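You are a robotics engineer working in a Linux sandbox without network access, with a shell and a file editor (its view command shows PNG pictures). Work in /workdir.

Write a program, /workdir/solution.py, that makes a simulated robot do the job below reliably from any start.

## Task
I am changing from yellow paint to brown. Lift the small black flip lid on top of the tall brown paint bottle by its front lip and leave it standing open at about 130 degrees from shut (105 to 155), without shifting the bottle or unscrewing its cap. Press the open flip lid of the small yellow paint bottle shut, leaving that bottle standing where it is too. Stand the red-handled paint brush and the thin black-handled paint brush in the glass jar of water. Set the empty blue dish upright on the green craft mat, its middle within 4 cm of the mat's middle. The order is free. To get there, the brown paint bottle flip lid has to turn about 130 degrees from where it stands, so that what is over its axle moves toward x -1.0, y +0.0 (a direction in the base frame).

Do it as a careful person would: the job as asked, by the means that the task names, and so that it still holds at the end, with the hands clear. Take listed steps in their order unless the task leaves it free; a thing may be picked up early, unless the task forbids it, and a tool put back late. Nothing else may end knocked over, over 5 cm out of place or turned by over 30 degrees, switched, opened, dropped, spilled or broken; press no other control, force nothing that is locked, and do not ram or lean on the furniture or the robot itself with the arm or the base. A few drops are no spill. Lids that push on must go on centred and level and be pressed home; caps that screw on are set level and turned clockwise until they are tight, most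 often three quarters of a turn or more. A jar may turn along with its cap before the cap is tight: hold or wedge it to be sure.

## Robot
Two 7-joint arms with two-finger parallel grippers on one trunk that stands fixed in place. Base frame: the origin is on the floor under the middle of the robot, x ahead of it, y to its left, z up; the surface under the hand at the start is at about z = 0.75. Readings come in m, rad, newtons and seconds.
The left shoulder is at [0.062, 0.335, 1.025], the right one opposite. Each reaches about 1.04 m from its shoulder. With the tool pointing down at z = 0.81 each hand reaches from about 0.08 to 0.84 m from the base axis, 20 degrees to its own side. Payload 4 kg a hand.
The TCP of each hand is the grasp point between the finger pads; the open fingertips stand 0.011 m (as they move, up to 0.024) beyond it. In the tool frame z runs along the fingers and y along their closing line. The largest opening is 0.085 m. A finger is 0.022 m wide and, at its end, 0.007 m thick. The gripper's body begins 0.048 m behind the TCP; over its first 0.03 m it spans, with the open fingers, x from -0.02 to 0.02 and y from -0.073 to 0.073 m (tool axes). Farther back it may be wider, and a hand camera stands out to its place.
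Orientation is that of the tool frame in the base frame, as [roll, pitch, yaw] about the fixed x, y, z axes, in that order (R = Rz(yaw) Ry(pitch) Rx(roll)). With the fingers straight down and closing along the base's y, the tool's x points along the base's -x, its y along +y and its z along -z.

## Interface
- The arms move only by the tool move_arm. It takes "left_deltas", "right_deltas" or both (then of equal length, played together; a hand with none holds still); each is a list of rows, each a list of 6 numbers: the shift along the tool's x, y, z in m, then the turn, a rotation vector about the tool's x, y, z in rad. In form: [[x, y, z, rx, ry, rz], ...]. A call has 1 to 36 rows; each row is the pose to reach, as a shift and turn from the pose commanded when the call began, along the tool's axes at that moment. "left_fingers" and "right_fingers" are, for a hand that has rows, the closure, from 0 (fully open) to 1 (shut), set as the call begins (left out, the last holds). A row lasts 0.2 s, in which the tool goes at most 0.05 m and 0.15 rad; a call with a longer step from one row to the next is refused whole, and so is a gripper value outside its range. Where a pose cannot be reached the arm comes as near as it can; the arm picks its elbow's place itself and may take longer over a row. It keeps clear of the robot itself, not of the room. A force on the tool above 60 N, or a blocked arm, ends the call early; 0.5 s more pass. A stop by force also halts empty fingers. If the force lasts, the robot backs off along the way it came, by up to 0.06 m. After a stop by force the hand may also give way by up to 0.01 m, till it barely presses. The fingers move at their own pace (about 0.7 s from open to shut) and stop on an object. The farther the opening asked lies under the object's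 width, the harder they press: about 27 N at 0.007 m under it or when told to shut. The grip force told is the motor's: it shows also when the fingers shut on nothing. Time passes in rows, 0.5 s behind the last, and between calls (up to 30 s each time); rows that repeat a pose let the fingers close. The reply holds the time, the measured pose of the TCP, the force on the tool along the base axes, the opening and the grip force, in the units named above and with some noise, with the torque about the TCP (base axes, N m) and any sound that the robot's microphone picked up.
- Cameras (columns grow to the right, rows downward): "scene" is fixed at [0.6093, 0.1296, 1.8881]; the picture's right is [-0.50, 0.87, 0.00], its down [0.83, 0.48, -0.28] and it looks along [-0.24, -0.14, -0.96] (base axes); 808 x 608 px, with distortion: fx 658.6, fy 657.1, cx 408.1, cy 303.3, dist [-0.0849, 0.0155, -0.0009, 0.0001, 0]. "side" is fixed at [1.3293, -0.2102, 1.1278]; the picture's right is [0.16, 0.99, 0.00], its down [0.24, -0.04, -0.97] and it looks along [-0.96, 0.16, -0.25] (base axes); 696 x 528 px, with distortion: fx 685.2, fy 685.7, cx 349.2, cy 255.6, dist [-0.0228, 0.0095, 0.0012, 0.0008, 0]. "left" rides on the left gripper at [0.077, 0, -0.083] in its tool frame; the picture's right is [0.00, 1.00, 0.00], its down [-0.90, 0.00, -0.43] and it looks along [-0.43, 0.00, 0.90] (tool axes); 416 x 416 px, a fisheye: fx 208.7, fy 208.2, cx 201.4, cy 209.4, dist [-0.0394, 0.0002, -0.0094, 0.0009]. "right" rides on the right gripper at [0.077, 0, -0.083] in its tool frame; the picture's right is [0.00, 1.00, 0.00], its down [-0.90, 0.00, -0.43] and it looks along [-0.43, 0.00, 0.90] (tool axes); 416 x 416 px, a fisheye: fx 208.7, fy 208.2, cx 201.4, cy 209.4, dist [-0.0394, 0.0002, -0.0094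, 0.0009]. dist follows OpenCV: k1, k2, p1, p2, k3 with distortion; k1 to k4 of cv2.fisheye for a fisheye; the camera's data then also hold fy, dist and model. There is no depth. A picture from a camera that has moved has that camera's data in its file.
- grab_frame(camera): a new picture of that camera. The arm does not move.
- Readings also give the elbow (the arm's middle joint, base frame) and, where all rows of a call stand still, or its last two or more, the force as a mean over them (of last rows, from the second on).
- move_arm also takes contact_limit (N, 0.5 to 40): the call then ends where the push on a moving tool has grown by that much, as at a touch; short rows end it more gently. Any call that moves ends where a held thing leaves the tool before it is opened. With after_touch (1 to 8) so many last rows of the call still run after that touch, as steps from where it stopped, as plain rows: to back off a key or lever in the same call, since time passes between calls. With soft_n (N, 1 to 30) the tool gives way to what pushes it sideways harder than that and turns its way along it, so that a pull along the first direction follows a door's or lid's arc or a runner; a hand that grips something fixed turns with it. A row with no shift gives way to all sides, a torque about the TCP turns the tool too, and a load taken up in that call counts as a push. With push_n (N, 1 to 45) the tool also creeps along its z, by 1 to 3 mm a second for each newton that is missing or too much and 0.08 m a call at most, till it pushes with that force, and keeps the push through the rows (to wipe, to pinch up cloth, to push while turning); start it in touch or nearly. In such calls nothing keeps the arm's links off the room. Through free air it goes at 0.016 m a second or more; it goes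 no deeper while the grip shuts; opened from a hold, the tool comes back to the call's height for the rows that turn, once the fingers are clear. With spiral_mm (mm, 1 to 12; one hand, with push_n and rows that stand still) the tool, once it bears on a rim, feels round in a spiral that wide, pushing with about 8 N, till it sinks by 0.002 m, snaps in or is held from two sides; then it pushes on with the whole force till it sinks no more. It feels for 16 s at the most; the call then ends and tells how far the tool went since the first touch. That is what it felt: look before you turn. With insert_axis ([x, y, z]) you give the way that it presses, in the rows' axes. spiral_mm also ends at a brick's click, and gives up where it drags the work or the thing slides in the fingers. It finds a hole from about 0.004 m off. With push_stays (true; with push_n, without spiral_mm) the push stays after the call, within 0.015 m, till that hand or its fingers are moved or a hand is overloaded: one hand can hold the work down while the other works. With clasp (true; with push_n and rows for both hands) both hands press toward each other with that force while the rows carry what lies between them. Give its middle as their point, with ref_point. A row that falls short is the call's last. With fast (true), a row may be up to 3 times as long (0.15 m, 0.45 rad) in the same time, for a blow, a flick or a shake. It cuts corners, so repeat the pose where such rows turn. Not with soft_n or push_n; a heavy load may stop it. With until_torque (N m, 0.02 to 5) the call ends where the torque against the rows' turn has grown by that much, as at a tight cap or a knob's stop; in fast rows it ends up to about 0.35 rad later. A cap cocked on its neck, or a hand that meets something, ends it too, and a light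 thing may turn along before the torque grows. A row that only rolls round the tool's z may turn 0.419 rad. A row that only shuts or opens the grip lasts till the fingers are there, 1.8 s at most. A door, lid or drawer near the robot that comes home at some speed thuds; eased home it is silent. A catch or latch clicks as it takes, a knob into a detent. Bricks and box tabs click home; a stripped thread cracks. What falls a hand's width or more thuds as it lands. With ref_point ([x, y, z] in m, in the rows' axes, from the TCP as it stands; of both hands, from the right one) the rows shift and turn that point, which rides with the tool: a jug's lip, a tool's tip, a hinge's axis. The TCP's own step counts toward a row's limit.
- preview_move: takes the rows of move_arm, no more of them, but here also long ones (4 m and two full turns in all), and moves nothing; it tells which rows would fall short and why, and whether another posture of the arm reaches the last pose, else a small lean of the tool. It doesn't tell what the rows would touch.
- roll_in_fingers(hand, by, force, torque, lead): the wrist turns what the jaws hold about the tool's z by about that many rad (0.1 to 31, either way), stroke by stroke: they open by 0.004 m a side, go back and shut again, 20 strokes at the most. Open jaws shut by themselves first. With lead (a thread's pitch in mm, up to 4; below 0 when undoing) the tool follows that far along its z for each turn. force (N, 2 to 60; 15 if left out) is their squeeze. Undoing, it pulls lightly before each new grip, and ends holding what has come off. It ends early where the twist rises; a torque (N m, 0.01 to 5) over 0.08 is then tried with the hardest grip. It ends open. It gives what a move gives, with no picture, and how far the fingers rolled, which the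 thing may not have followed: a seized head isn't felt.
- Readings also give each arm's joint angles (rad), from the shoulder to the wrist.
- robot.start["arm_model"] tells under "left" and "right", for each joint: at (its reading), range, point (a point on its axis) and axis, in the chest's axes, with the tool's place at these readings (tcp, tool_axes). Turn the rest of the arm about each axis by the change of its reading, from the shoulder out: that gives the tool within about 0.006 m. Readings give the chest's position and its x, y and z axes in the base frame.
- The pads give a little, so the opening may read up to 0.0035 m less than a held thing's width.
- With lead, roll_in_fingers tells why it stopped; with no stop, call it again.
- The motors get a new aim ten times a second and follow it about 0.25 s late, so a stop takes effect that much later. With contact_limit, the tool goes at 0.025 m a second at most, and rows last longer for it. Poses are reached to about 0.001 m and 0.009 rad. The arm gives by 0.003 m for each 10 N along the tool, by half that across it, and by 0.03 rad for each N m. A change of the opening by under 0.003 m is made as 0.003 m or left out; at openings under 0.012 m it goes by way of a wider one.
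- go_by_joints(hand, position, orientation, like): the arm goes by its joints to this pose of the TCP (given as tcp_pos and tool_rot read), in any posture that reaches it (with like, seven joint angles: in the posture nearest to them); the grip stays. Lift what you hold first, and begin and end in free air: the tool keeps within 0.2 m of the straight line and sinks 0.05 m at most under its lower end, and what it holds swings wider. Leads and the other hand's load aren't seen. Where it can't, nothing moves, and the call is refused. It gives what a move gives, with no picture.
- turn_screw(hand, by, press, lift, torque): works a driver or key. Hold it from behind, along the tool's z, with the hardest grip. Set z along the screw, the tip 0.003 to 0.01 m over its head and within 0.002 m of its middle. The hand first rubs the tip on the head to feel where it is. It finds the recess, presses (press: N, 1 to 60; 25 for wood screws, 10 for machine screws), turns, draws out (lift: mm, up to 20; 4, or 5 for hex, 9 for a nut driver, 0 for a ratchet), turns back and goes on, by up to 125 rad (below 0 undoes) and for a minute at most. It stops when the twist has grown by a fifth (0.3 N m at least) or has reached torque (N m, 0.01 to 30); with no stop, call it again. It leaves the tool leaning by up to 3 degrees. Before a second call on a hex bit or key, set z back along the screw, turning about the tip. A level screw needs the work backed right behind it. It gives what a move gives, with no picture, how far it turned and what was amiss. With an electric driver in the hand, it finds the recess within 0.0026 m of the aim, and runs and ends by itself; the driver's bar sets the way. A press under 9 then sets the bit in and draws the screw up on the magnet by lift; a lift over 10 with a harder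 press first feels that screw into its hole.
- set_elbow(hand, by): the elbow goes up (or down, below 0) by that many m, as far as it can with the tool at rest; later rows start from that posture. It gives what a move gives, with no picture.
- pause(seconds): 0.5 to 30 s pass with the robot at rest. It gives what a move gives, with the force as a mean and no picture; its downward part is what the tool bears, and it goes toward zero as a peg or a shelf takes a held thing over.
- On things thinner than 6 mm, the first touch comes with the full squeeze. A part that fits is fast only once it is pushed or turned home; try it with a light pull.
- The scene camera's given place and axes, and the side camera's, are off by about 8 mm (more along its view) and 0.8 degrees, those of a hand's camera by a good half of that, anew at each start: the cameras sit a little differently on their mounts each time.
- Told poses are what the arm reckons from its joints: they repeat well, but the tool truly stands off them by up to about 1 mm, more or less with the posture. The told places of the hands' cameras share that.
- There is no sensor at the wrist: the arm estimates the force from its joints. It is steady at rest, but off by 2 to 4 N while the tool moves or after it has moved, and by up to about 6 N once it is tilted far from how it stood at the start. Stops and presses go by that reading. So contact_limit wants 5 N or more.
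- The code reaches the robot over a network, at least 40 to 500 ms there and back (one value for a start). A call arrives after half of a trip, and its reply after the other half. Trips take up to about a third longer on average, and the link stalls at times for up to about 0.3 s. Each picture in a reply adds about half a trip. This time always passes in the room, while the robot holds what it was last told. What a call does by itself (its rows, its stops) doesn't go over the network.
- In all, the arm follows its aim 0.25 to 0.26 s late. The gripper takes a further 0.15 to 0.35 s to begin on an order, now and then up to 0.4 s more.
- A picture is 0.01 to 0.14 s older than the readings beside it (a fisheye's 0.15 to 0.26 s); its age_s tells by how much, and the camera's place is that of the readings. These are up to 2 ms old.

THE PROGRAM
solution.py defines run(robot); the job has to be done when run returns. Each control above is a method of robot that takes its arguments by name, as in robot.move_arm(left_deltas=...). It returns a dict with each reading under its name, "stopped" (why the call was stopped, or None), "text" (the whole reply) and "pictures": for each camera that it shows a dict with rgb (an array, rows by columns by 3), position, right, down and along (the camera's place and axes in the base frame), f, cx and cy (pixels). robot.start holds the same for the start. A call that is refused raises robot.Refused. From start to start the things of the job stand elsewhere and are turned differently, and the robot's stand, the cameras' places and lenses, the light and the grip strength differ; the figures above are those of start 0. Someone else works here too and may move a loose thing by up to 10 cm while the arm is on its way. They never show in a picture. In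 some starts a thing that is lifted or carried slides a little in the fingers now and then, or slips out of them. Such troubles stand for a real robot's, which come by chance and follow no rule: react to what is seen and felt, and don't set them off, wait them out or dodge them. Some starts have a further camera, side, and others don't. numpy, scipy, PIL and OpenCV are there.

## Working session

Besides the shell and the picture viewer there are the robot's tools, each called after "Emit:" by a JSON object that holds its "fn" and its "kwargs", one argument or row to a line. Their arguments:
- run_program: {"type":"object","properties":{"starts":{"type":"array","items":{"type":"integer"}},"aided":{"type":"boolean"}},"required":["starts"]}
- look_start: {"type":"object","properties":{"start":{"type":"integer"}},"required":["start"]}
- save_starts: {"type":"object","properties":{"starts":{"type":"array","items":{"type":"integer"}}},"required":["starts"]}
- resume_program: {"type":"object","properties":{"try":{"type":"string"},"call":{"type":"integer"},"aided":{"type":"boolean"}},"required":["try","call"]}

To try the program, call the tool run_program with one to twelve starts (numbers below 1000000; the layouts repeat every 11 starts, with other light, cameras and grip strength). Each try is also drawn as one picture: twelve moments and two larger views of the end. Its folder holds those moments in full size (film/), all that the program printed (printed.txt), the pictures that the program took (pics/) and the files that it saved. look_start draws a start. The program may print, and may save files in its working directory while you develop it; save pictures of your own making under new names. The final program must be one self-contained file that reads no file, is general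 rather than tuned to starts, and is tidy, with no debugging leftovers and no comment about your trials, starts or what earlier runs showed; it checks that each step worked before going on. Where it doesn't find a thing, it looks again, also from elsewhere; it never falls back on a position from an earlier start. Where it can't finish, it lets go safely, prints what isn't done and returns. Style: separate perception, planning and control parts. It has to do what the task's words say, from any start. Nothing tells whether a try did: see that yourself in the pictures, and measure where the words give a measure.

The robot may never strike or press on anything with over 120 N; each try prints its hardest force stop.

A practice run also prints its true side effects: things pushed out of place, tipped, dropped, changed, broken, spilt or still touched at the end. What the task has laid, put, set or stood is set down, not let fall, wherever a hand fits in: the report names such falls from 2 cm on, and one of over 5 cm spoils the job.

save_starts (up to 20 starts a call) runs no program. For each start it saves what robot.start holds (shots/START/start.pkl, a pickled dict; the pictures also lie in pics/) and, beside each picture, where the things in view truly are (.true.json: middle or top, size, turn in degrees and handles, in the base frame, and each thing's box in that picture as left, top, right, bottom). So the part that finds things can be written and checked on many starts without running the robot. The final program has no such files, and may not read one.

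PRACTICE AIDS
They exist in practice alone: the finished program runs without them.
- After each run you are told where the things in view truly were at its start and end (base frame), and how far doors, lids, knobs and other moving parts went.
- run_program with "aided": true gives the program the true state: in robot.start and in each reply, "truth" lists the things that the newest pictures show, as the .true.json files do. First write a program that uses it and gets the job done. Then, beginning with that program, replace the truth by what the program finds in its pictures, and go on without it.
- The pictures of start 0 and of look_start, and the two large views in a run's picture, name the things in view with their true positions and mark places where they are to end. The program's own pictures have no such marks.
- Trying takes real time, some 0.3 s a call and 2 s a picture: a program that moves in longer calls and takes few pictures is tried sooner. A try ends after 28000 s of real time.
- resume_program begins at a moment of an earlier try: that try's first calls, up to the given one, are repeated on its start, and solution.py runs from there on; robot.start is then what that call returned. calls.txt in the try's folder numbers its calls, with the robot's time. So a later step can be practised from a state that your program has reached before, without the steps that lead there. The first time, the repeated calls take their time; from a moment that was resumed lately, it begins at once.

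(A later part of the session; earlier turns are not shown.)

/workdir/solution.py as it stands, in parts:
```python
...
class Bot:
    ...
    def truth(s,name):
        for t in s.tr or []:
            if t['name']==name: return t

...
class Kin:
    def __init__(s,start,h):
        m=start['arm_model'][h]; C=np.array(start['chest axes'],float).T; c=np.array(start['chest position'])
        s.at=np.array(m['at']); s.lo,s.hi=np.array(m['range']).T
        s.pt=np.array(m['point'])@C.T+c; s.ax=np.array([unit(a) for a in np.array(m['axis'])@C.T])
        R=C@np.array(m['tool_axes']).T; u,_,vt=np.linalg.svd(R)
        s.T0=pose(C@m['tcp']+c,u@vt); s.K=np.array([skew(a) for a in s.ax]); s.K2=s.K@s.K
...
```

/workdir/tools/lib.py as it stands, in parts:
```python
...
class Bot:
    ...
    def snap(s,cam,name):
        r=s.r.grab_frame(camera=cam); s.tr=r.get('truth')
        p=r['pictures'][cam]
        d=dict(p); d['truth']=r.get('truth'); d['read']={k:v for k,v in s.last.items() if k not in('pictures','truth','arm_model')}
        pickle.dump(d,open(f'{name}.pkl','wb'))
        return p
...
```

View /workdir/view/m.png

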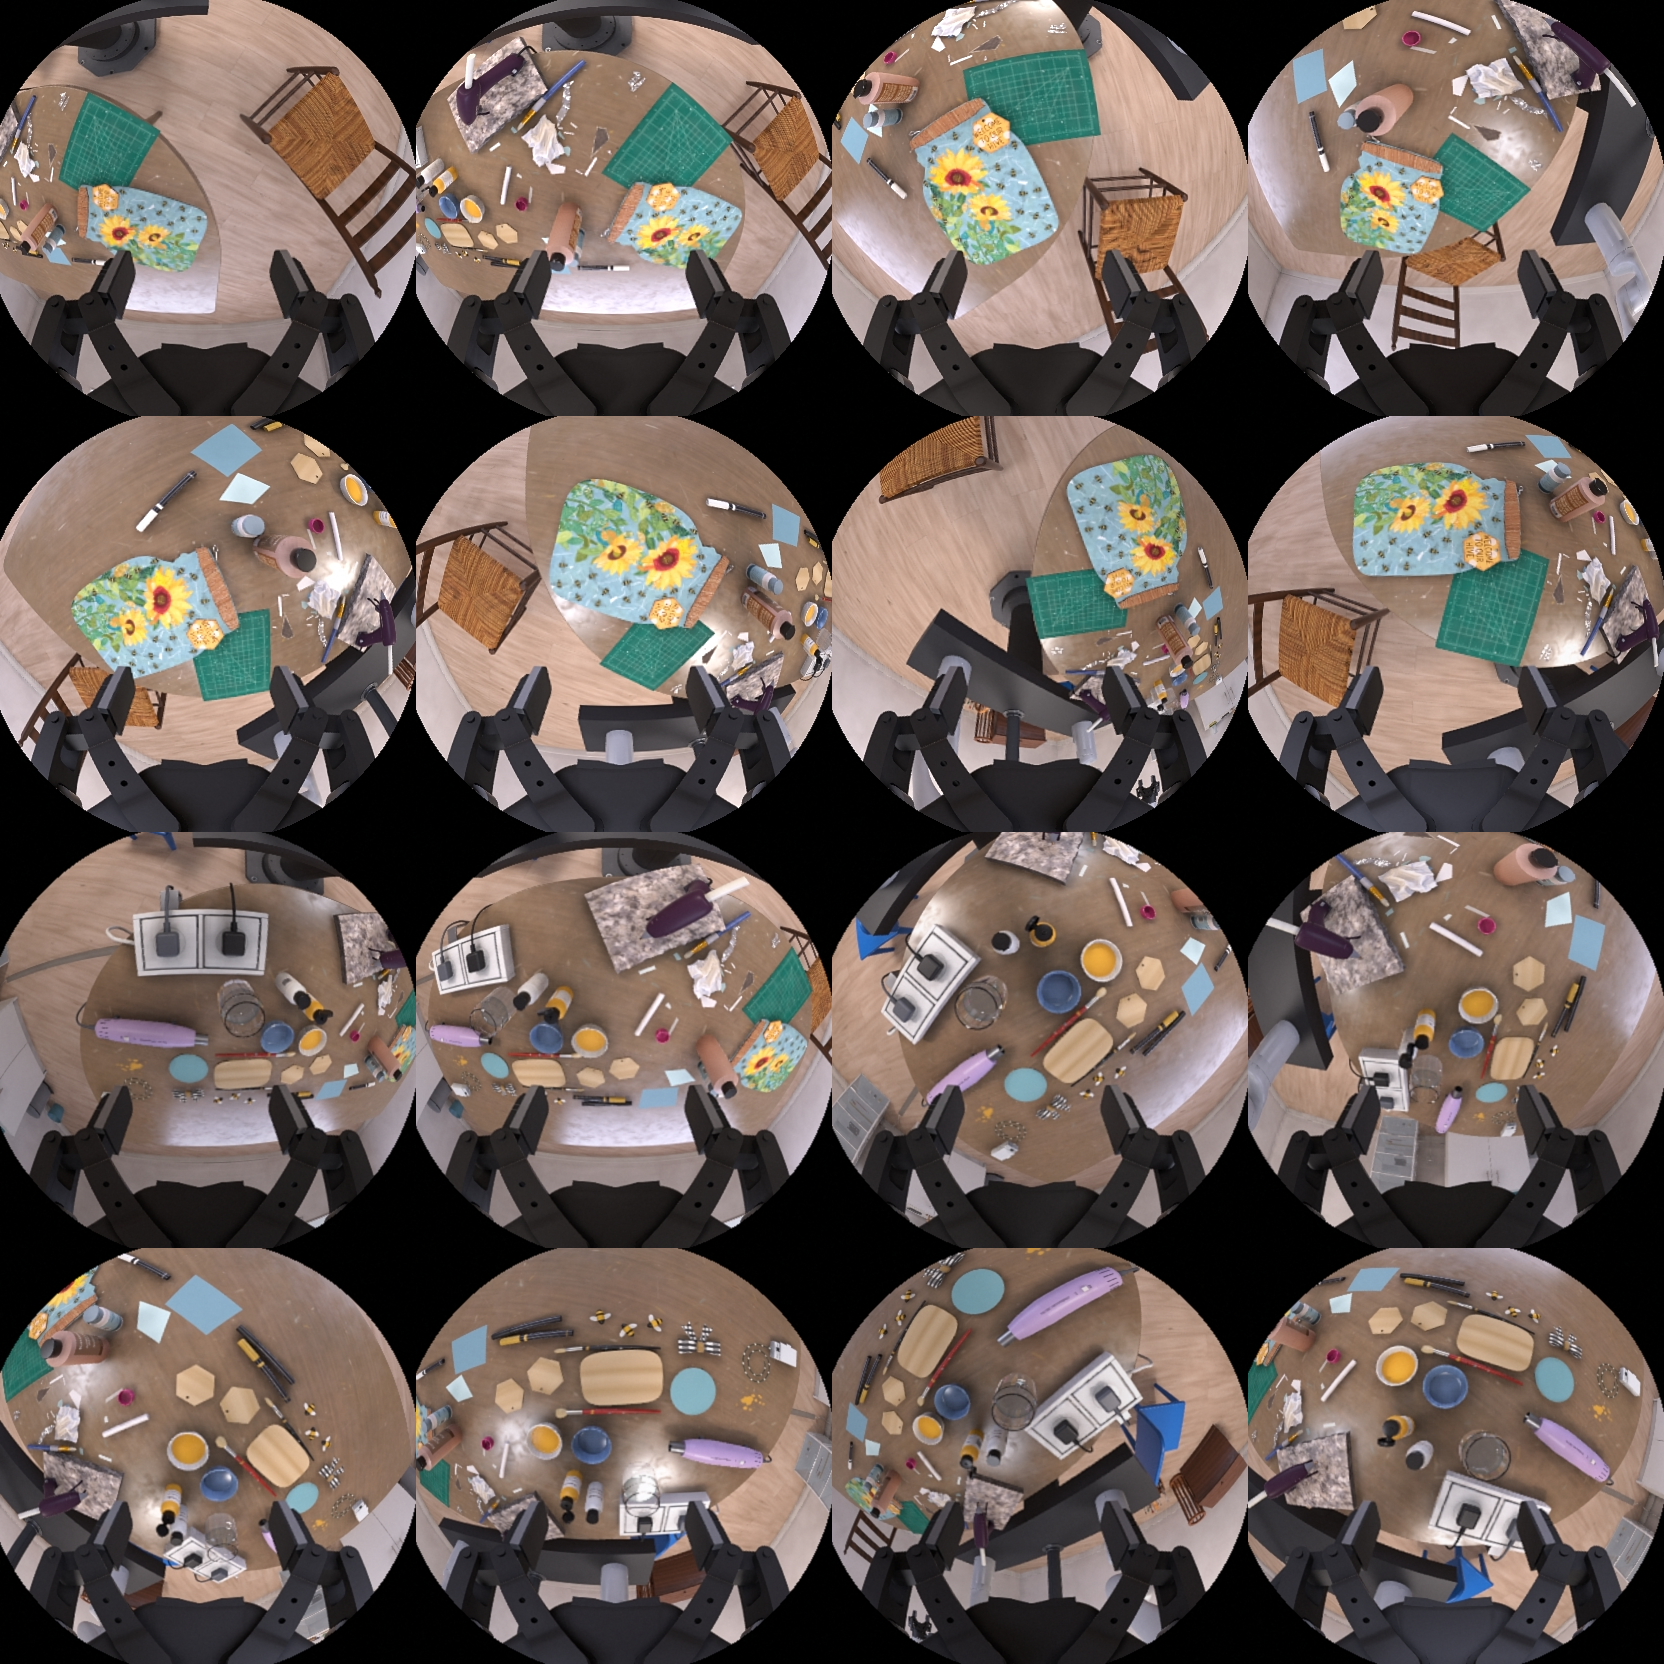

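View /workdir/view/m2.png

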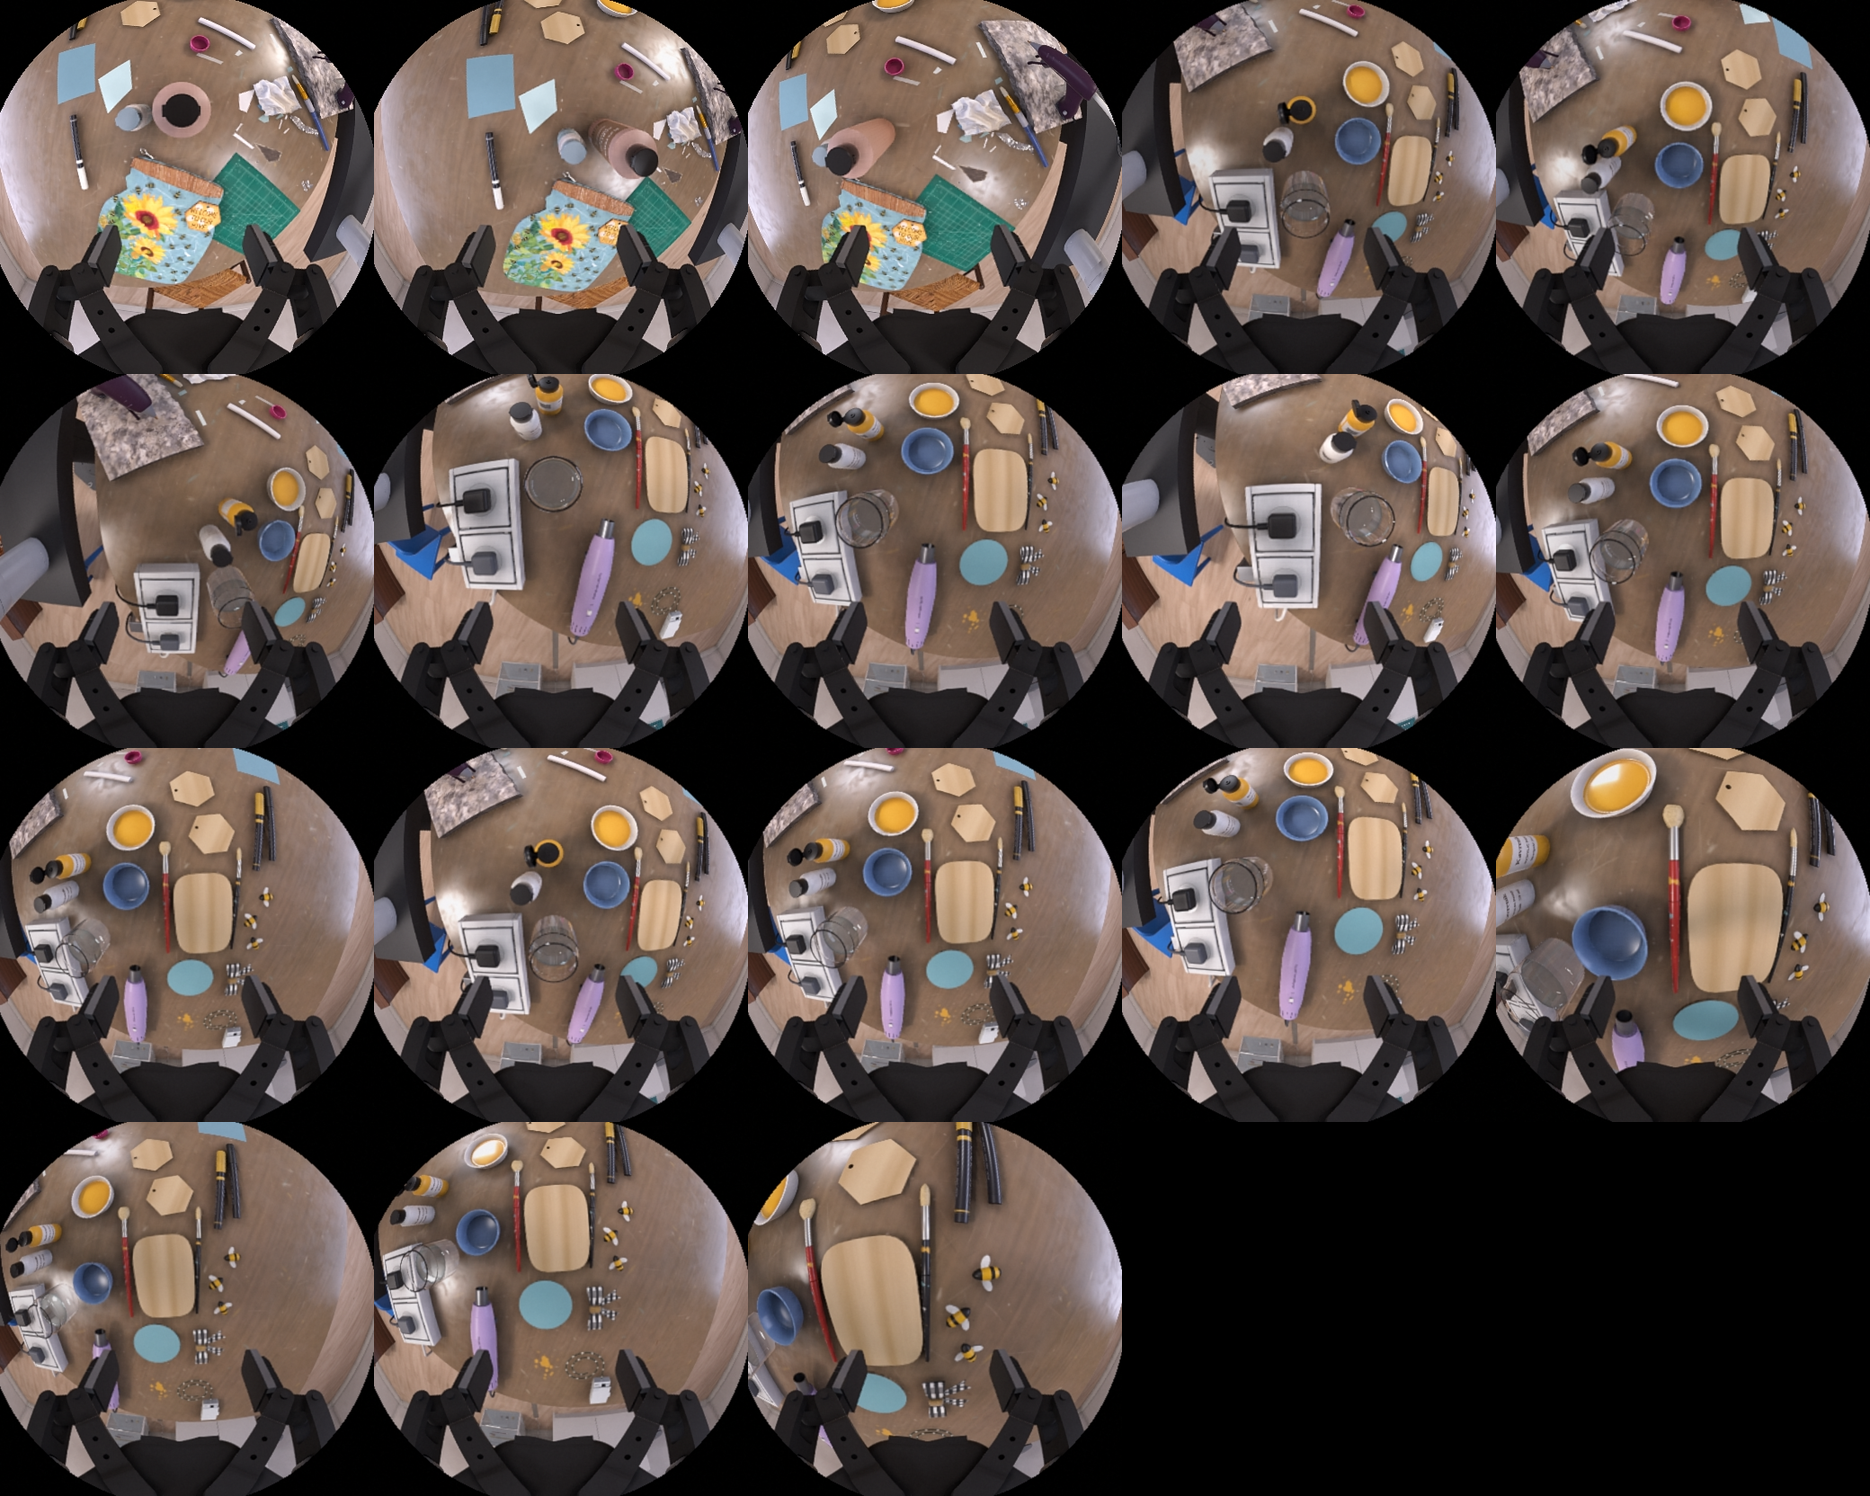

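```bash
mkdir -p /workdir/src; cd /workdir; python3 - <<'E'
import pickle,numpy as np
np.set_printoptions(precision=3,suppress=True)
s=pickle.load(open('shots/3/start.pkl','rb'))
for h in('left','right'):
    m=s['arm_model'][h]; print(h,m['at']); print(np.c_[m['point'],m['axis']])
import glob
for i in range(20):
    s=pickle.load(open(f'shots/{i}/start.pkl','rb')); print(i,np.array(s['left_tcp_pos']),np.array(s['left_joint angles']),np.array(s['right_tcp_pos']),np.array(s['right_joint angles']))
E
cat > src/a_geometry.py <<'E'
"""Changing from yellow paint to brown at a craft table.

Opens the brown bottle's flip lid, shuts the yellow bottle's, sets the blue dish on the green mat
and stands the red and the black brush in the water jar.

Parts: geometry, perception (pictures to things), planning (things to poses), control (poses to
robot calls) and the job, which looks, acts and checks for each step. Lengths are in m.
"""
import itertools
import warnings
from dataclasses import dataclass, field, replace

import cv2
import numpy as np
from scipy import ndimage
from scipy.optimize import least_squares, minimize
from scipy.spatial import cKDTree
from scipy.spatial.transform import Rotation

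# ======================================================================================
# Geometry
# ======================================================================================

UP = np.array([0.0, 0.0, 1.0])
SIDE = {"left": 1, "right": -1}
OTHER = {"left": "right", "right": "left"}
rad = np.radians


def norm(v):
    return np.linalg.norm(v, axis=-1)


def unit(v):
    v = np.asarray(v, float)
    return v / np.maximum(norm(v), 1e-12)[..., None]


def heading(angle):
    """The level unit vector at this angle from the base's x."""
    return np.stack([np.cos(angle), np.sin(angle), np.zeros_like(angle, float)], -1)


def bearing(v):
    return float(np.arctan2(v[1], v[0]))


def at_height(p, z):
    return np.array([p[0], p[1], z], float)


def apart(a, b):
    """Distance in plan."""
    return norm(np.asarray(a)[..., :2] - np.asarray(b)[..., :2])


def turn(vector):
    return cv2.Rodrigues(np.asarray(vector, float))[0]


def turn_vector(R):
    return Rotation.from_matrix(R).as_rotvec()


def pose(position, R):
    T = np.eye(4)
    T[:3, :3], T[:3, 3] = R, position
    return T


def frame(z, x):
    """The rotation with this z axis and its x axis as near to x as can be."""
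    z = unit(z)
    x = unit(np.asarray(x, float) - z * np.dot(x, z))
    return np.column_stack([x, np.cross(z, x), z])


def tool(azimuth, tilt=0.0, roll=0.0):
    """Fingers down, leaning toward the azimuth by tilt; unrolled, the camera is on the other side."""
    ahead = heading(azimuth)
    z = ahead * np.sin(tilt) - UP * np.cos(tilt)
    return frame(z, -ahead * np.cos(tilt) - UP * np.sin(tilt)) @ turn([0, 0, roll])


def carry(T, points):
    return np.asarray(points) @ T[:3, :3].T + T[:3, 3]


def shifted(T, by):
    return pose(T[:3, 3] + by, T[:3, :3])


def backed(T, by):
    return shifted(T, -by * T[:3, 2])


def putting(local, point, R):
    """The pose with rotation R that puts a point of the tool frame on a point of the base frame."""
    return pose(point - R @ np.asarray(local, float), R)


def through(poses, step, swing):
    """Evenly spaced poses along the way through these poses, the first left out."""
    out = []
    for A, B in zip(poses, poses[1:]):
        shift, spin = B[:3, 3] - A[:3, 3], turn_vector(A[:3, :3].T @ B[:3, :3])
        count = max(1, int(np.ceil(max(norm(shift) / step, norm(spin) / swing))))
        out += [pose(A[:3, 3] + shift * k, A[:3, :3] @ turn(spin * k)) for k in np.arange(1, count + 1) / count]
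    return out


def circle(centre, radius, count=24):
    return np.asarray(centre) + radius * heading(np.arange(count) * 2 * np.pi / count)


E
cat > src/kin.py <<'E'
class Kinematics:
    """An arm's joints, solved with the elbow on top."""

    FREE = [0, 1, 3, 4, 5, 6]

    def __init__(self, start, hand):
        model = start["arm_model"][hand]
        chest = pose(start["chest position"], np.transpose(start["chest axes"]))
        self.zero = np.array(model["at"])
        self.low, self.high = np.transpose(model["range"])
        self.points = carry(chest, model["point"])
        self.axes = unit(np.array(model["axis"]) @ chest[:3, :3].T)
        self.tool = chest @ pose(model["tcp"], frame(model["tool_axes"][2], model["tool_axes"][0]))
        self.shoulder = self.points[1]

    def forward(self, joints):
        """The tool's pose, and each joint's point and axis."""
        R, t = np.eye(3), np.zeros(3)
        points, axes = np.empty((7, 3)), np.empty((7, 3))
        for i, angle in enumerate(joints - self.zero):
            points[i], axes[i] = R @ self.points[i] + t, R @ self.axes[i]
            R = R @ turn(self.axes[i] * angle)
            t = points[i] - R @ self.points[i]
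        return pose(t, R) @ self.tool, points, axes

    def spans(self, T):
        return 0.25 < norm(backed(T, WRIST)[:3, 3] - self.shoulder) < ARM_SPAN

    def solve(self, T, joints):
        """The joint angles for a pose, found from these on and not held to their ranges, or None."""
        joints = joints.copy()
        for _ in range(60):
            now, points, axes = self.forward(joints)
            error = np.r_[T[:3, 3] - now[:3, 3], 0.3 * turn_vector(T[:3, :3] @ now[:3, :3].T)]
            if norm(error) < 1e-3:
                return joints
            J = np.vstack([np.cross(axes, now[:3, 3] - points).T, 0.3 * axes.T])[:, self.FREE]
            step = np.linalg.solve(J.T @ J + 1e-4 * np.eye(6), J.T @ error)
            joints[self.FREE] += step / max(1.0, np.abs(step).max() / 0.4)
        return None

    def posture(self, poses):
        """(joint angles at the first pose, least room to a joint's end along the way), or None."""
        if not all(self.spans(T) for T in poses):
            return None
        facing = bearing(backed(poses[0], WRIST)[:3, 3] - self.shoulder) * self.axes[0, 2]
        track = [np.array([facing, 0.6, 0, 1.4, 0, 1.1, 0])]
        for T in [poses[0]] + through(poses, 0.08, 0.2):
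            track.append(self.solve(T, track[-1]))
            if track[-1] is None:
                return None
        track, options = np.array(track[1:]), []
        if len(track) > 1 and np.abs(np.diff(track, axis=0)).max() > 1.0:
            return None
        for q in (track, track * [1, 1, 1, 1, 1, -1, 1] + [0, 0, 0, 0, np.pi, 0, np.pi]):
            q = q - 2 * np.pi * np.round((q.min(0) + q.max(0)) / (4 * np.pi))
            room = np.minimum(q - self.low, self.high - q).min()
            options.append((min(room, 0.5) - 0.02 * abs(q[0, 4]), room, q[0]))
        _, room, joints = max(options, key=lambda option: option[0])
        return (joints, room) if room > 0.03 else None


E
cat > /tmp/t.py <<'E'
exec(open('src/a_geometry.py').read()); WRIST=0.31; ARM_SPAN=0.728
exec(open('src/kin.py').read())
import pickle,time
np.set_printoptions(precision=2,suppress=True)
s=pickle.load(open('shots/3/start.pkl','rb'))
CAM=np.array([0.077,0,-0.083])
S=[((0.30,0.10),(0.45,0.15),30),((0.32,0.36),(0.50,0.30),55),((0.50,0.48),(0.50,0.32),90),((0.48,0.24),(0.48,0.24),110),((0.50,0.02),(0.52,0.18),90),((0.68,0.14),(0.68,0.14),150),((0.72,0.36),(0.72,0.36),190),((0.52,0.36),(0.66,0.30),240)]
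for h in SIDE:
    k=Kinematics(s,h); sg=SIDE[h]; print(k.shoulder,k.axes[0])
    for e,t,az in S:
        e=np.array([e[0],sg*e[1],1.11]); t=np.array([t[0],sg*t[1],0.75]); R=frame(t-e,-heading(rad(sg*az))); t0=time.time()
        print(h,k.posture([putting(CAM,e,R)]),'%.3f'%(time.time()-t0))
E
python3 /tmp/t.py
```

```text
left [0.33964, 0.39183, -0.3653, 1.17461, 0.13631, 1.59942, 2.46632]
[[ 0.06   0.33  -0.128  0.     0.    -1.   ]
 [ 0.062  0.335  0.     0.333  0.943  0.   ]
 [ 0.14   0.314  0.194  0.36  -0.127  0.924]
 [ 0.211  0.283  0.39   0.623  0.771 -0.136]
 [ 0.37   0.147  0.396  0.78  -0.625  0.028]
 [ 0.453  0.081  0.399  0.625  0.78  -0.001]
 [ 0.452  0.081  0.232 -0.001  0.    -1.   ]]
right [-0.86795, 0.38642, -1.56888, 1.55125, 0.38624, 1.5865, 2.44695]
[[ 0.06  -0.33  -0.128  0.     0.     1.   ]
 [ 0.056 -0.334  0.     0.763  0.646  0.   ]
 [ 0.102 -0.398  0.195 -0.244  0.287 -0.926]
 [ 0.15  -0.454  0.392 -0.597  0.708  0.377]
 [ 0.306 -0.316  0.398 -0.769 -0.639 -0.017]
 [ 0.388 -0.248  0.4   -0.639  0.769  0.   ]
 [ 0.388 -0.248  0.233 -0.001 -0.001  1.   ]]
0 [0.451 0.086 1.09 ] [ 0.311  0.386 -0.38   1.264  0.138  1.518  2.464] [ 0.398 -0.23   1.15 ] [-0.674  0.272 -1.276  1.401  0.262  1.655  2.573]
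1 [0.538 0.075 1.059] [ 0.284  0.611 -0.428  1.018  0.239  1.559  2.498] [ 0.379 -0.262  1.152] [ 2.105 -0.464  1.279  1.518  0.45   1.747  2.367]
2 [0.452 0.083 1.115] [ 0.363  0.384 -0.319  1.18   0.119  1.595  2.484] [ 0.403 -0.222  1.15 ] [-0.614  0.291 -1.253  1.384  0.278  1.66   2.541]
3 [0.452 0.081 1.115] [ 0.34   0.391 -0.365  1.175  0.136  1.599  2.466] [ 0.388 -0.248  1.115] [-0.867  0.386 -1.569  1.552  0.386  1.587  2.447]
4 [0.359 0.112 1.16 ] [ 0.599  0.138 -0.033  1.346  0.003  1.658  2.51 ] [ 0.422 -0.184  1.142] [-0.124  0.237 -0.675  1.332  0.148  1.621  2.613]
5 [0.457 0.588 1.081] [-0.278  0.405  0.483  1.267 -0.185  1.513 -2.405] [ 0.481 -0.253  1.079] [-0.541  0.525 -1.215  1.393  0.489  1.55   2.506]
6 [0.456 0.593 1.035] [-0.246  0.433  0.536  1.388 -0.22   1.381 -2.358] [ 0.404 -0.22   1.157] [-0.555  0.262 -1.155  1.358  0.243  1.672  2.576]
7 [0.43  0.163 1.115] [ 0.113  0.248 -0.415  1.374  0.099  1.539  2.621] [ 0.404 -0.221  1.109] [-0.686  0.447 -1.506  1.508  0.449  1.599  2.342]
8 [0.456 0.055 1.147] [ 0.464  0.436 -0.262  0.99   0.112  1.728  2.457] [ 0.498 -0.466  1.066] [ 0.354  0.49   1.089  1.379 -0.431  1.522 -2.438]
9 [0.441 0.13  1.058] [ 0.031  0.363 -0.653  1.452  0.22   1.401  2.454] [ 0.412 -0.205  1.094] [-0.534  0.344 -1.213  1.518  0.323  1.501  2.461]
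10 [0.37  0.071 1.139] [ 0.639  0.216 -0.072  1.312  0.016  1.613  2.433] [ 0.403 -0.222  1.134] [-0.675  0.367 -1.408  1.438  0.361  1.637  2.443]
11 [0.37  0.067 1.154] [ 0.572  0.232 -0.173  1.25   0.04   1.662  2.402] [ 0.465 -0.281  1.101] [-0.688  0.534 -1.377  1.395  0.524  1.625  2.513]
12 [0.54  0.063 1.066] [ 0.319  0.625 -0.405  0.965  0.232  1.592  2.492] [ 0.428 -0.335  1.081] [ 2.103 -0.693  1.333  1.625  0.675  1.677  2.391]
13 [0.459 0.587 1.056] [-0.257  0.419  0.503  1.333 -0.199  1.438 -2.395] [ 0.427 -0.336  1.126] [ 2.059 -0.531  1.438  1.497  0.532  1.7    2.574]
14 [0.449 0.103 1.101] [ 0.255  0.36  -0.417  1.271  0.145  1.538  2.491] [ 0.393 -0.239  1.138] [-0.791  0.412 -1.574  1.463  0.414  1.672  2.403]
15 [0.365 0.09  1.149] [ 0.419  0.195 -0.318  1.319  0.061  1.637  2.416] [ 0.403 -0.222  1.161] [-0.466  0.206 -0.977  1.354  0.173  1.669  2.656]
16 [0.453 0.08  1.107] [ 0.363  0.389 -0.323  1.197  0.122  1.573  2.477] [ 0.426 -0.34   1.097] [ 2.08  -0.667  1.325  1.588  0.653  1.705  2.424]
17 [0.449 0.098 1.099] [ 0.284  0.365 -0.386  1.265  0.134  1.536  2.489] [ 0.374 -0.268  1.126] [ 2.058 -0.482  1.258  1.618  0.461  1.672  2.354]
18 [0.357 0.117 1.149] [ 0.567  0.126 -0.058  1.396  0.007  1.62   2.515] [ 0.398 -0.231  1.159] [-0.504  0.178 -0.963  1.379  0.147  1.658  2.702]
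19 [0.452 0.086 1.105] [ 0.337  0.382 -0.349  1.215  0.127  1.566  2.478] [ 0.409 -0.358  1.088] [ 1.967 -0.641  1.307  1.653  0.618  1.66   2.485]
[0.06 0.33 1.02] [ 0.  0. -1.]
left (array([0.8 , 0.02, 0.  , 1.87, 0.42, 1.1 , 1.64]), np.float64(0.6643967683369392)) 0.002
left (array([-0.58, -0.12,  0.  ,  2.1 ,  2.66, -0.91, -0.17]), np.float64(0.3929055015335332)) 0.002
left (array([-0.62,  0.6 ,  0.  ,  1.25, -0.34,  1.55,  2.24]), np.float64(0.4953151330395358)) 0.002
left (array([ 0.04,  0.23,  0.  ,  1.66, -0.  ,  1.25,  1.18]), np.float64(0.7878671112835367)) 0.001
left (array([0.66, 0.57, 0.  , 1.1 , 0.36, 1.69, 0.91]), np.float64(0.3527252060952697)) 0.001
left (array([0.26, 0.66, 0.  , 0.97, 0.  , 1.51, 0.26]), np.float64(0.534735376286295)) 0.001
left (array([-0.03,  0.7 ,  0.  ,  0.91,  0.  ,  1.53, -0.14]), np.float64(0.5092291011868777)) 0.001
left (array([ 0.  ,  0.13,  0.  ,  1.86, -0.21,  0.8 , -0.94]), np.float64(0.6732621586914465)) 0.001
[ 0.06 -0.33  1.02] [0. 0. 1.]
right (array([0.8 , 0.02, 0.  , 1.87, 0.42, 1.1 , 1.64]), np.float64(0.6643088372040582)) 0.002
right (array([-0.58, -0.12,  0.  ,  2.1 ,  2.66, -0.91, -0.17]), np.float64(0.3927052365894377)) 0.002
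right (array([-0.62,  0.6 ,  0.  ,  1.25, -0.34,  1.55,  2.24]), np.float64(0.4962788270412324)) 0.002
right (array([0.04, 0.23, 0.  , 1.66, 0.  , 1.25, 1.18]), np.float64(0.7881696670325604)) 0.001
right (array([0.66, 0.57, 0.  , 1.1 , 0.36, 1.69, 0.9 ]), np.float64(0.35276859298373786)) 0.002
right (array([0.27, 0.66, 0.  , 0.97, 0.  , 1.51, 0.26]), np.float64(0.5353426071425011)) 0.001
right (array([-0.03,  0.69,  0.  ,  0.92, -0.  ,  1.53, -0.14]), np.float64(0.5100322254730849)) 0.001
right (array([ 0.  ,  0.13,  0.  ,  1.86, -0.21,  0.8 , -0.94]), np.float64(0.6730539699171951)) 0.001
```

```bash
cd /workdir; python3 - <<'E'
s=open('src/kin.py').read()
s=s.replace("def posture(self, poses):","def posture(self, poses, near):").replace("min(room, 0.5) - 0.02 * abs(q[0, 4])","min(room, 0.3) - 0.02 * np.abs(q[0] - near).sum()")
open('src/kin.py','w').write(s)
E
cat > /tmp/e8.py <<'E'
WRIST=0.31; ARM_SPAN=0.728
import pickle,time
def run(robot):
    warnings.simplefilter('ignore')
    CAM=np.array([0.077,0,-0.083]); st={'r':robot.start}; truth={}; log=[]; shots=[]
    K={h:Kinematics(robot.start,h) for h in SIDE}
    def meas(h): return pose(st['r'][h+'_tcp_pos'],Rotation.from_euler('xyz',st['r'][h+'_tool_rot']).as_matrix())
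    def note(h,T,kind,t0,w0):
        M=meas(h); log.append(f"{kind} {h} {T[:3,3].round(2)} err {((M[:3,3]-T[:3,3])*1000).round(1)} {norm(turn_vector(M[:3,:3].T@T[:3,:3])):.3f} q {np.round(st['r'][h+'_joint angles'],1)} dt {st['r']['time']-t0:.1f} real {time.time()-w0:.1f} {'OUT' if 'out of reach' in st['r']['text'] else ''}")
    def go(h,T):
        t0=st['r']['time']; w0=time.time(); inv=np.linalg.inv(meas(h))
        rows=[[*map(float,(inv@P)[:3,3]),*map(float,turn_vector((inv@P)[:3,:3]))] for P in through([meas(h),T],0.04,0.12)+[T]]
        st['r']=robot.move_arm(**{h+'_deltas':rows}); note(h,T,'go',t0,w0)
    def jump(h,T):
        t0=st['r']['time']; w0=time.time(); q,_=K[h].posture([T],np.array(st['r'][h+'_joint angles']))
        st['r']=robot.go_by_joints(hand=h,position=T[:3,3].tolist(),orientation=Rotation.from_matrix(T[:3,:3]).as_euler('xyz').tolist(),like=q.tolist()); note(h,T,'jump',t0,w0)
    def snap(h,tag):
        r=robot.grab_frame(camera=h); p=dict(r['pictures'][h]); p['hand']=h; p['tag']=tag; p['T']=meas(h); shots.append(p)
        for t in r['truth']: truth[t['name']]=t
        p['truth']=dict(truth)
    S=[((0.32,0.36),(0.50,0.30),60),((0.30,0.10),(0.45,0.15),40),((0.50,0.02),(0.52,0.18),90),((0.48,0.24),(0.48,0.24),110),((0.68,0.14),(0.68,0.14),150),((0.72,0.36),(0.72,0.36),190),((0.52,0.36),(0.66,0.30),240),((0.50,0.48),(0.50,0.32),130)]
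    park={h:pose([0.25,s*0.62,1.08],tool(rad(s*170))) for h,s in SIDE.items()}
    jump('right',park['right'])
    for h,s in SIDE.items():
        for e,t,az in S:
            e=np.array([e[0],s*e[1],1.11]); t=np.array([t[0],s*t[1],0.75]); jump(h,putting(CAM,e,frame(t-e,-heading(rad(s*az))))); snap(h,'survey')
        names=['brown paint bottle'] if h=='left' else ['yellow paint bottle cap','brush water jar','round paint brush']
        for n in names:
            c=np.array(truth[n]['centre']); z=1.045
            if 'round' in n:
                go(h,pose([min(c[0],0.70),c[1]-0.03,0.96],tool(rad(-90)))); snap(h,n)
                for x in(c[0],c[0]-0.115): go(h,pose([min(x,0.76),c[1]-0.03,0.90],tool(rad(-90)))); go(h,pose([min(x,0.76),c[1]-0.03,0.84],tool(rad(-90)))); snap(h,n+' low'); go(h,pose([min(x,0.76),c[1]-0.03,0.90],tool(rad(-90))))
                go(h,pose([0.5,-0.4,1.05],tool(rad(-90))))
                continue
            for dx,dy in((0,0),(0.07,-s*0.05),(-0.07,-s*0.05),(0,s*0.06)):
                go(h,putting(CAM,np.array([c[0]+dx,c[1]+dy,z]),tool(rad(s*110)))); snap(h,n)
        go(h,shifted(meas(h),UP*0.05)); jump(h,park[h])
    pickle.dump(dict(shots=shots,truth=truth),open('data.pkl','wb')); open('log.txt','w').write('\n'.join(log))
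E
cat src/a_geometry.py src/kin.py /tmp/e8.py > solution.py
```

```text
(no output)
```

Emit:
{"fn": "run_program", "kwargs": {
  "starts": [33,36,38,41],
  "aided": true
}}

```text
start 33: the program ran to its end; ended at 136 s after 72 calls; force stops 0; side effects: none; picture: runs/010_start33/film.png
truly, at the start (base frame, m): brown paint bottle flip lid middle [0.537, 0.101, 0.9], turned to -0.0 degrees (shut 0.0, open 165.0); flat paint brush middle [0.564, -0.275, 0.754], turned -180.0 degrees; brush water jar middle [0.41, -0.329, 0.797], turned 6.0 degrees; round paint brush middle [0.679, -0.275, 0.754], turned -179.0 degrees; blue mixing dish middle [0.505, -0.245, 0.764], turned 90.0 degrees; green craft mat middle [0.403, 0.301, 0.751], turned 145.0 degrees; yellow paint bottle flip lid middle [0.403, -0.203, 0.855], turned to 100.0 degrees (shut 0.0, open 165.0); white paint bottle flip lid middle [0.391, -0.245, 0.846], turned to -0.0 degrees (shut 0.0, open 165.0); white paint bottle cap middle [0.39, -0.245, 0.835], turned 75.0 degrees; loaded glue stick middle [0.237, 0.011, 0.881], slid to 0.0 (shut 0.0, open 0.055); brown paint bottle cap middle [0.537, 0.101, 0.889], turned 90.0 degrees; yellow paint bottle cap middle [0.42, -0.2, 0.835], turned 100.0 degrees; white paint bottle middle [0.39, -0.245, 0.794], turned 75.0 degrees; hot glue gun middle [0.254, -0.006, 0.827], turned 90.0 degrees; glue gun plug middle [0.312, -0.352, 0.789], turned 90.0 degrees; yellow paint bottle middle [0.42, -0.2, 0.794], turned 100.0 degrees
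truly, at the end (base frame, m): brown paint bottle flip lid middle [0.537, 0.101, 0.9], turned to -0.0 degrees (shut 0.0, open 165.0); flat paint brush middle [0.564, -0.275, 0.754], turned -180.0 degrees; brush water jar middle [0.41, -0.329, 0.797], turned 6.0 degrees; round paint brush middle [0.679, -0.275, 0.754], turned -179.0 degrees; blue mixing dish middle [0.505, -0.245, 0.764], turned 90.0 degrees; green craft mat middle [0.403, 0.301, 0.751], turned 145.0 degrees; yellow paint bottle flip lid middle [0.403, -0.203, 0.855], turned to 100.0 degrees (shut 0.0, open 165.0); heat tool plug middle [0.312, -0.448, 0.789], turned 90.0 degrees; heat tool switch middle [0.485, -0.539, 0.803], slid to 0.0 (shut 0.0, open 0.006); glue gun plug middle [0.312, -0.352, 0.789], turned 90.0 degrees; craft heat tool middle [0.489, -0.511, 0.776], turned 82.0 degrees
truly, parts that move: brown paint bottle flip lid turns from 0 (shut) to 165 (open) degrees: -0 at the start, -0 to -0 on the way, -0 at the end; yellow paint bottle flip lid turns from 0 (shut) to 165 (open) degrees: 100 at the start, 100 to 100 on the way, 100 at the end; white paint bottle flip lid turns from 0 (shut) to 165 (open) degrees: -0 at the start, -0 to -0 on the way, -0 at the end; loaded glue stick slides from 0 (shut) to 55 (open) mm: 0 at the start, 0 to 0 on the way, 0 at the end; glue gun trigger turns from 0 (shut) to 20 (open) degrees: -0 at the start, -0 to -0 on the way, -0 at the end; heat tool switch slides from 0 (shut) to 6 (open) mm: 0 at the start, 0 to 0 on the way, 0 at the end; decoupage glue bottle flip lid turns from 0 (shut) to 165 (open) degrees: -0 at the start, -0 to -0 on the way, -0 at the end

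start 36: the program ran to its end; ended at 168 s after 72 calls; force stops 0; side effects: none; picture: runs/010_start36/film.png
truly, at the start (base frame, m): brown paint bottle flip lid middle [0.637, 0.101, 0.9], turned to -0.0 degrees (shut 0.0, open 165.0); flat paint brush middle [0.664, -0.275, 0.754], turned -180.0 degrees; brush water jar middle [0.546, -0.336, 0.797], turned -179.0 degrees; round paint brush middle [0.779, -0.275, 0.754], turned -179.0 degrees; blue mixing dish middle [0.605, -0.245, 0.764], turned 90.0 degrees; green craft mat middle [0.503, 0.301, 0.751], turned 145.0 degrees; yellow paint bottle flip lid middle [0.503, -0.203, 0.855], turned to 100.0 degrees (shut 0.0, open 165.0); white paint bottle flip lid middle [0.491, -0.245, 0.846], turned to -0.0 degrees (shut 0.0, open 165.0); white paint bottle cap middle [0.49, -0.245, 0.835], turned 75.0 degrees; yellow paint bottle cap middle [0.52, -0.2, 0.835], turned 100.0 degrees; loaded glue stick middle [0.337, 0.011, 0.881], slid to 0.0 (shut 0.0, open 0.055); white paint bottle middle [0.49, -0.245, 0.794], turned 75.0 degrees; brown paint bottle cap middle [0.637, 0.101, 0.889], turned 90.0 degrees; glue gun plug middle [0.412, -0.352, 0.789], turned 90.0 degrees; yellow paint bottle middle [0.52, -0.2, 0.794], turned 100.0 degrees; hot glue gun middle [0.354, -0.006, 0.827], turned 90.0 degrees
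truly, at the end (base frame, m): brown paint bottle flip lid middle [0.637, 0.101, 0.9], turned to -0.0 degrees (shut 0.0, open 165.0); flat paint brush middle [0.664, -0.275, 0.754], turned -180.0 degrees; brush water jar middle [0.546, -0.336, 0.797], turned -179.0 degrees; round paint brush middle [0.779, -0.275, 0.754], turned -179.0 degrees; blue mixing dish middle [0.605, -0.245, 0.764], turned 90.0 degrees; green craft mat middle [0.503, 0.301, 0.751], turned 145.0 degrees; yellow paint bottle flip lid middle [0.503, -0.203, 0.855], turned to 100.0 degrees (shut 0.0, open 165.0); heat tool plug middle [0.412, -0.448, 0.789], turned 90.0 degrees; glue gun plug middle [0.412, -0.352, 0.789], turned 90.0 degrees; heat tool switch middle [0.585, -0.539, 0.803], slid to 0.0 (shut 0.0, open 0.006)
truly, parts that move: brown paint bottle flip lid turns from 0 (shut) to 165 (open) degrees: -0 at the start, -0 to -0 on the way, -0 at the end; yellow paint bottle flip lid turns from 0 (shut) to 165 (open) degrees: 100 at the start, 100 to 100 on the way, 100 at the end; white paint bottle flip lid turns from 0 (shut) to 165 (open) degrees: -0 at the start, -0 to -0 on the way, -0 at the end; loaded glue stick slides from 0 (shut) to 55 (open) mm: 0 at the start, 0 to 0 on the way, 0 at the end; glue gun trigger turns from 0 (shut) to 20 (open) degrees: -0 at the start, -0 to -0 on the way, -0 at the end; glue gun switch slides from 0 (shut) to 5 (open) mm: -0 at the start, -0 to -0 on the way, -0 at the end; decoupage glue bottle flip lid turns from 0 (shut) to 165 (open) degrees: -0 at the start, -0 to -0 on the way, -0 at the end; heat tool switch slides from 0 (shut) to 6 (open) mm: 0 at the start, 0 to 0 on the way, 0 at the end

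start 38: the program ran to its end; ended at 137 s after 72 calls; force stops 0; side effects: none; picture: runs/010_start38/film.png
truly, at the start (base frame, m): brown paint bottle flip lid middle [0.587, 0.101, 0.9], turned to -0.0 degrees (shut 0.0, open 165.0); flat paint brush middle [0.614, -0.275, 0.754], turned -180.0 degrees; brush water jar middle [0.518, -0.336, 0.797], turned -178.0 degrees; round paint brush middle [0.729, -0.275, 0.754], turned -179.0 degrees; blue mixing dish middle [0.555, -0.245, 0.764], turned 90.0 degrees; green craft mat middle [0.453, 0.301, 0.751], turned 145.0 degrees; yellow paint bottle flip lid middle [0.453, -0.203, 0.855], turned to 100.0 degrees (shut 0.0, open 165.0); loaded glue stick middle [0.287, 0.011, 0.881], slid to 0.0 (shut 0.0, open 0.055); white paint bottle flip lid middle [0.441, -0.245, 0.846], turned to -0.0 degrees (shut 0.0, open 165.0); white paint bottle cap middle [0.44, -0.245, 0.835], turned 75.0 degrees; yellow paint bottle cap middle [0.47, -0.2, 0.835], turned 100.0 degrees; brown paint bottle cap middle [0.587, 0.101, 0.889], turned 90.0 degrees; hot glue gun middle [0.304, -0.006, 0.827], turned 90.0 degrees; white paint bottle middle [0.44, -0.245, 0.794], turned 75.0 degrees; glue gun plug middle [0.362, -0.352, 0.789], turned 90.0 degrees; yellow paint bottle middle [0.47, -0.2, 0.794], turned 100.0 degrees
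truly, at the end (base frame, m): brown paint bottle flip lid middle [0.587, 0.101, 0.9], turned to -0.0 degrees (shut 0.0, open 165.0); flat paint brush middle [0.614, -0.275, 0.754], turned -180.0 degrees; brush water jar middle [0.518, -0.336, 0.797], turned -178.0 degrees; round paint brush middle [0.729, -0.275, 0.754], turned -179.0 degrees; blue mixing dish middle [0.526, -0.236, 0.764], turned 88.0 degrees; green craft mat middle [0.453, 0.301, 0.751], turned 145.0 degrees; yellow paint bottle flip lid middle [0.453, -0.203, 0.855], turned to 100.0 degrees (shut 0.0, open 165.0); heat tool plug middle [0.362, -0.448, 0.789], turned 90.0 degrees; heat tool switch middle [0.535, -0.539, 0.803], slid to 0.0 (shut 0.0, open 0.006); glue gun plug middle [0.362, -0.352, 0.789], turned 90.0 degrees; craft heat tool middle [0.539, -0.511, 0.776], turned 82.0 degrees
truly, parts that move: brown paint bottle flip lid turns from 0 (shut) to 165 (open) degrees: -0 at the start, -0 to -0 on the way, -0 at the end; yellow paint bottle flip lid turns from 0 (shut) to 165 (open) degrees: 100 at the start, 100 to 100 on the way, 100 at the end; loaded glue stick slides from 0 (shut) to 55 (open) mm: 0 at the start, 0 to 0 on the way, 0 at the end; white paint bottle flip lid turns from 0 (shut) to 165 (open) degrees: -0 at the start, -0 to -0 on the way, -0 at the end; glue gun trigger turns from 0 (shut) to 20 (open) degrees: -0 at the start, -0 to -0 on the way, -0 at the end; heat tool switch slides from 0 (shut) to 6 (open) mm: 0 at the start, 0 to 0 on the way, 0 at the end; glue gun switch slides from 0 (shut) to 5 (open) mm: -0 at the start, -0 to -0 on the way, -0 at the end; decoupage glue bottle flip lid turns from 0 (shut) to 165 (open) degrees: -0 at the start, -0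 to -0 on the way, -0 at the end

start 41: the program ran to its end; ended at 127 s after 72 calls; force stops 0; side effects: none; picture: runs/010_start41/film.png
truly, at the start (base frame, m): brown paint bottle flip lid middle [0.587, 0.051, 0.9], turned to -0.0 degrees (shut 0.0, open 165.0); flat paint brush middle [0.614, -0.325, 0.754], turned -180.0 degrees; brush water jar middle [0.475, -0.385, 0.797], turned 90.0 degrees; round paint brush middle [0.729, -0.325, 0.754], turned -179.0 degrees; blue mixing dish middle [0.555, -0.295, 0.764], turned 90.0 degrees; green craft mat middle [0.453, 0.251, 0.751], turned 145.0 degrees; yellow paint bottle flip lid middle [0.453, -0.253, 0.855], turned to 100.0 degrees (shut 0.0, open 165.0); brown paint bottle cap middle [0.587, 0.051, 0.889], turned 90.0 degrees; white paint bottle flip lid middle [0.441, -0.295, 0.846], turned to -0.0 degrees (shut 0.0, open 165.0); white paint bottle cap middle [0.44, -0.295, 0.835], turned 75.0 degrees; yellow paint bottle cap middle [0.47, -0.25, 0.835], turned 100.0 degrees; decoupage glue bottle flip lid middle [0.646, 0.06, 0.842], turned to -0.0 degrees (shut 0.0, open 165.0); decoupage glue bottle cap middle [0.645, 0.06, 0.832], turned 98.0 degrees; brown paint bottle middle [0.587, 0.051, 0.821], turned 90.0 degrees; white paint bottle middle [0.44, -0.295, 0.794], turned 75.0 degrees; yellow paint bottle middle [0.47, -0.25, 0.794], turned 100.0 degrees
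truly, at the end (base frame, m): brown paint bottle flip lid middle [0.587, 0.051, 0.9], turned to -0.0 degrees (shut 0.0, open 165.0); flat paint brush middle [0.614, -0.325, 0.754], turned -180.0 degrees; brush water jar middle [0.475, -0.385, 0.797], turned 90.0 degrees; round paint brush middle [0.729, -0.325, 0.754], turned -179.0 degrees; blue mixing dish middle [0.555, -0.295, 0.764], turned 90.0 degrees; green craft mat middle [0.453, 0.251, 0.751], turned 145.0 degrees; yellow paint bottle flip lid middle [0.453, -0.253, 0.855], turned to 100.0 degrees (shut 0.0, open 165.0); heat tool plug middle [0.362, -0.498, 0.789], turned 90.0 degrees; glue gun plug middle [0.362, -0.402, 0.789], turned 90.0 degrees; heat tool switch middle [0.535, -0.589, 0.803], slid to 0.0 (shut 0.0, open 0.006); craft heat tool middle [0.539, -0.561, 0.776], turned 82.0 degrees; white paint bottle flip lid middle [0.441, -0.295, 0.846], turned to -0.0 degrees (shut 0.0, open 165.0); white paint bottle cap middle [0.44, -0.295, 0.835], turned 75.0 degrees
truly, parts that move: brown paint bottle flip lid turns from 0 (shut) to 165 (open) degrees: -0 at the start, -0 to -0 on the way, -0 at the end; yellow paint bottle flip lid turns from 0 (shut) to 165 (open) degrees: 100 at the start, 100 to 100 on the way, 100 at the end; white paint bottle flip lid turns from 0 (shut) to 165 (open) degrees: -0 at the start, -0 to -0 on the way, -0 at the end; decoupage glue bottle flip lid turns from 0 (shut) to 165 (open) degrees: -0 at the start, -0 to -0 on the way, -0 at the end; loaded glue stick slides from 0 (shut) to 55 (open) mm: 0 at the start, 0 to 0 on the way, 0 at the end; heat tool switch slides from 0 (shut) to 6 (open) mm: 0 at the start, 0 to 0 on the way, 0 at the end; glue gun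 trigger turns from 0 (shut) to 20 (open) degrees: -0 at the start, -0 to -0 on the way, -0 at the end
```

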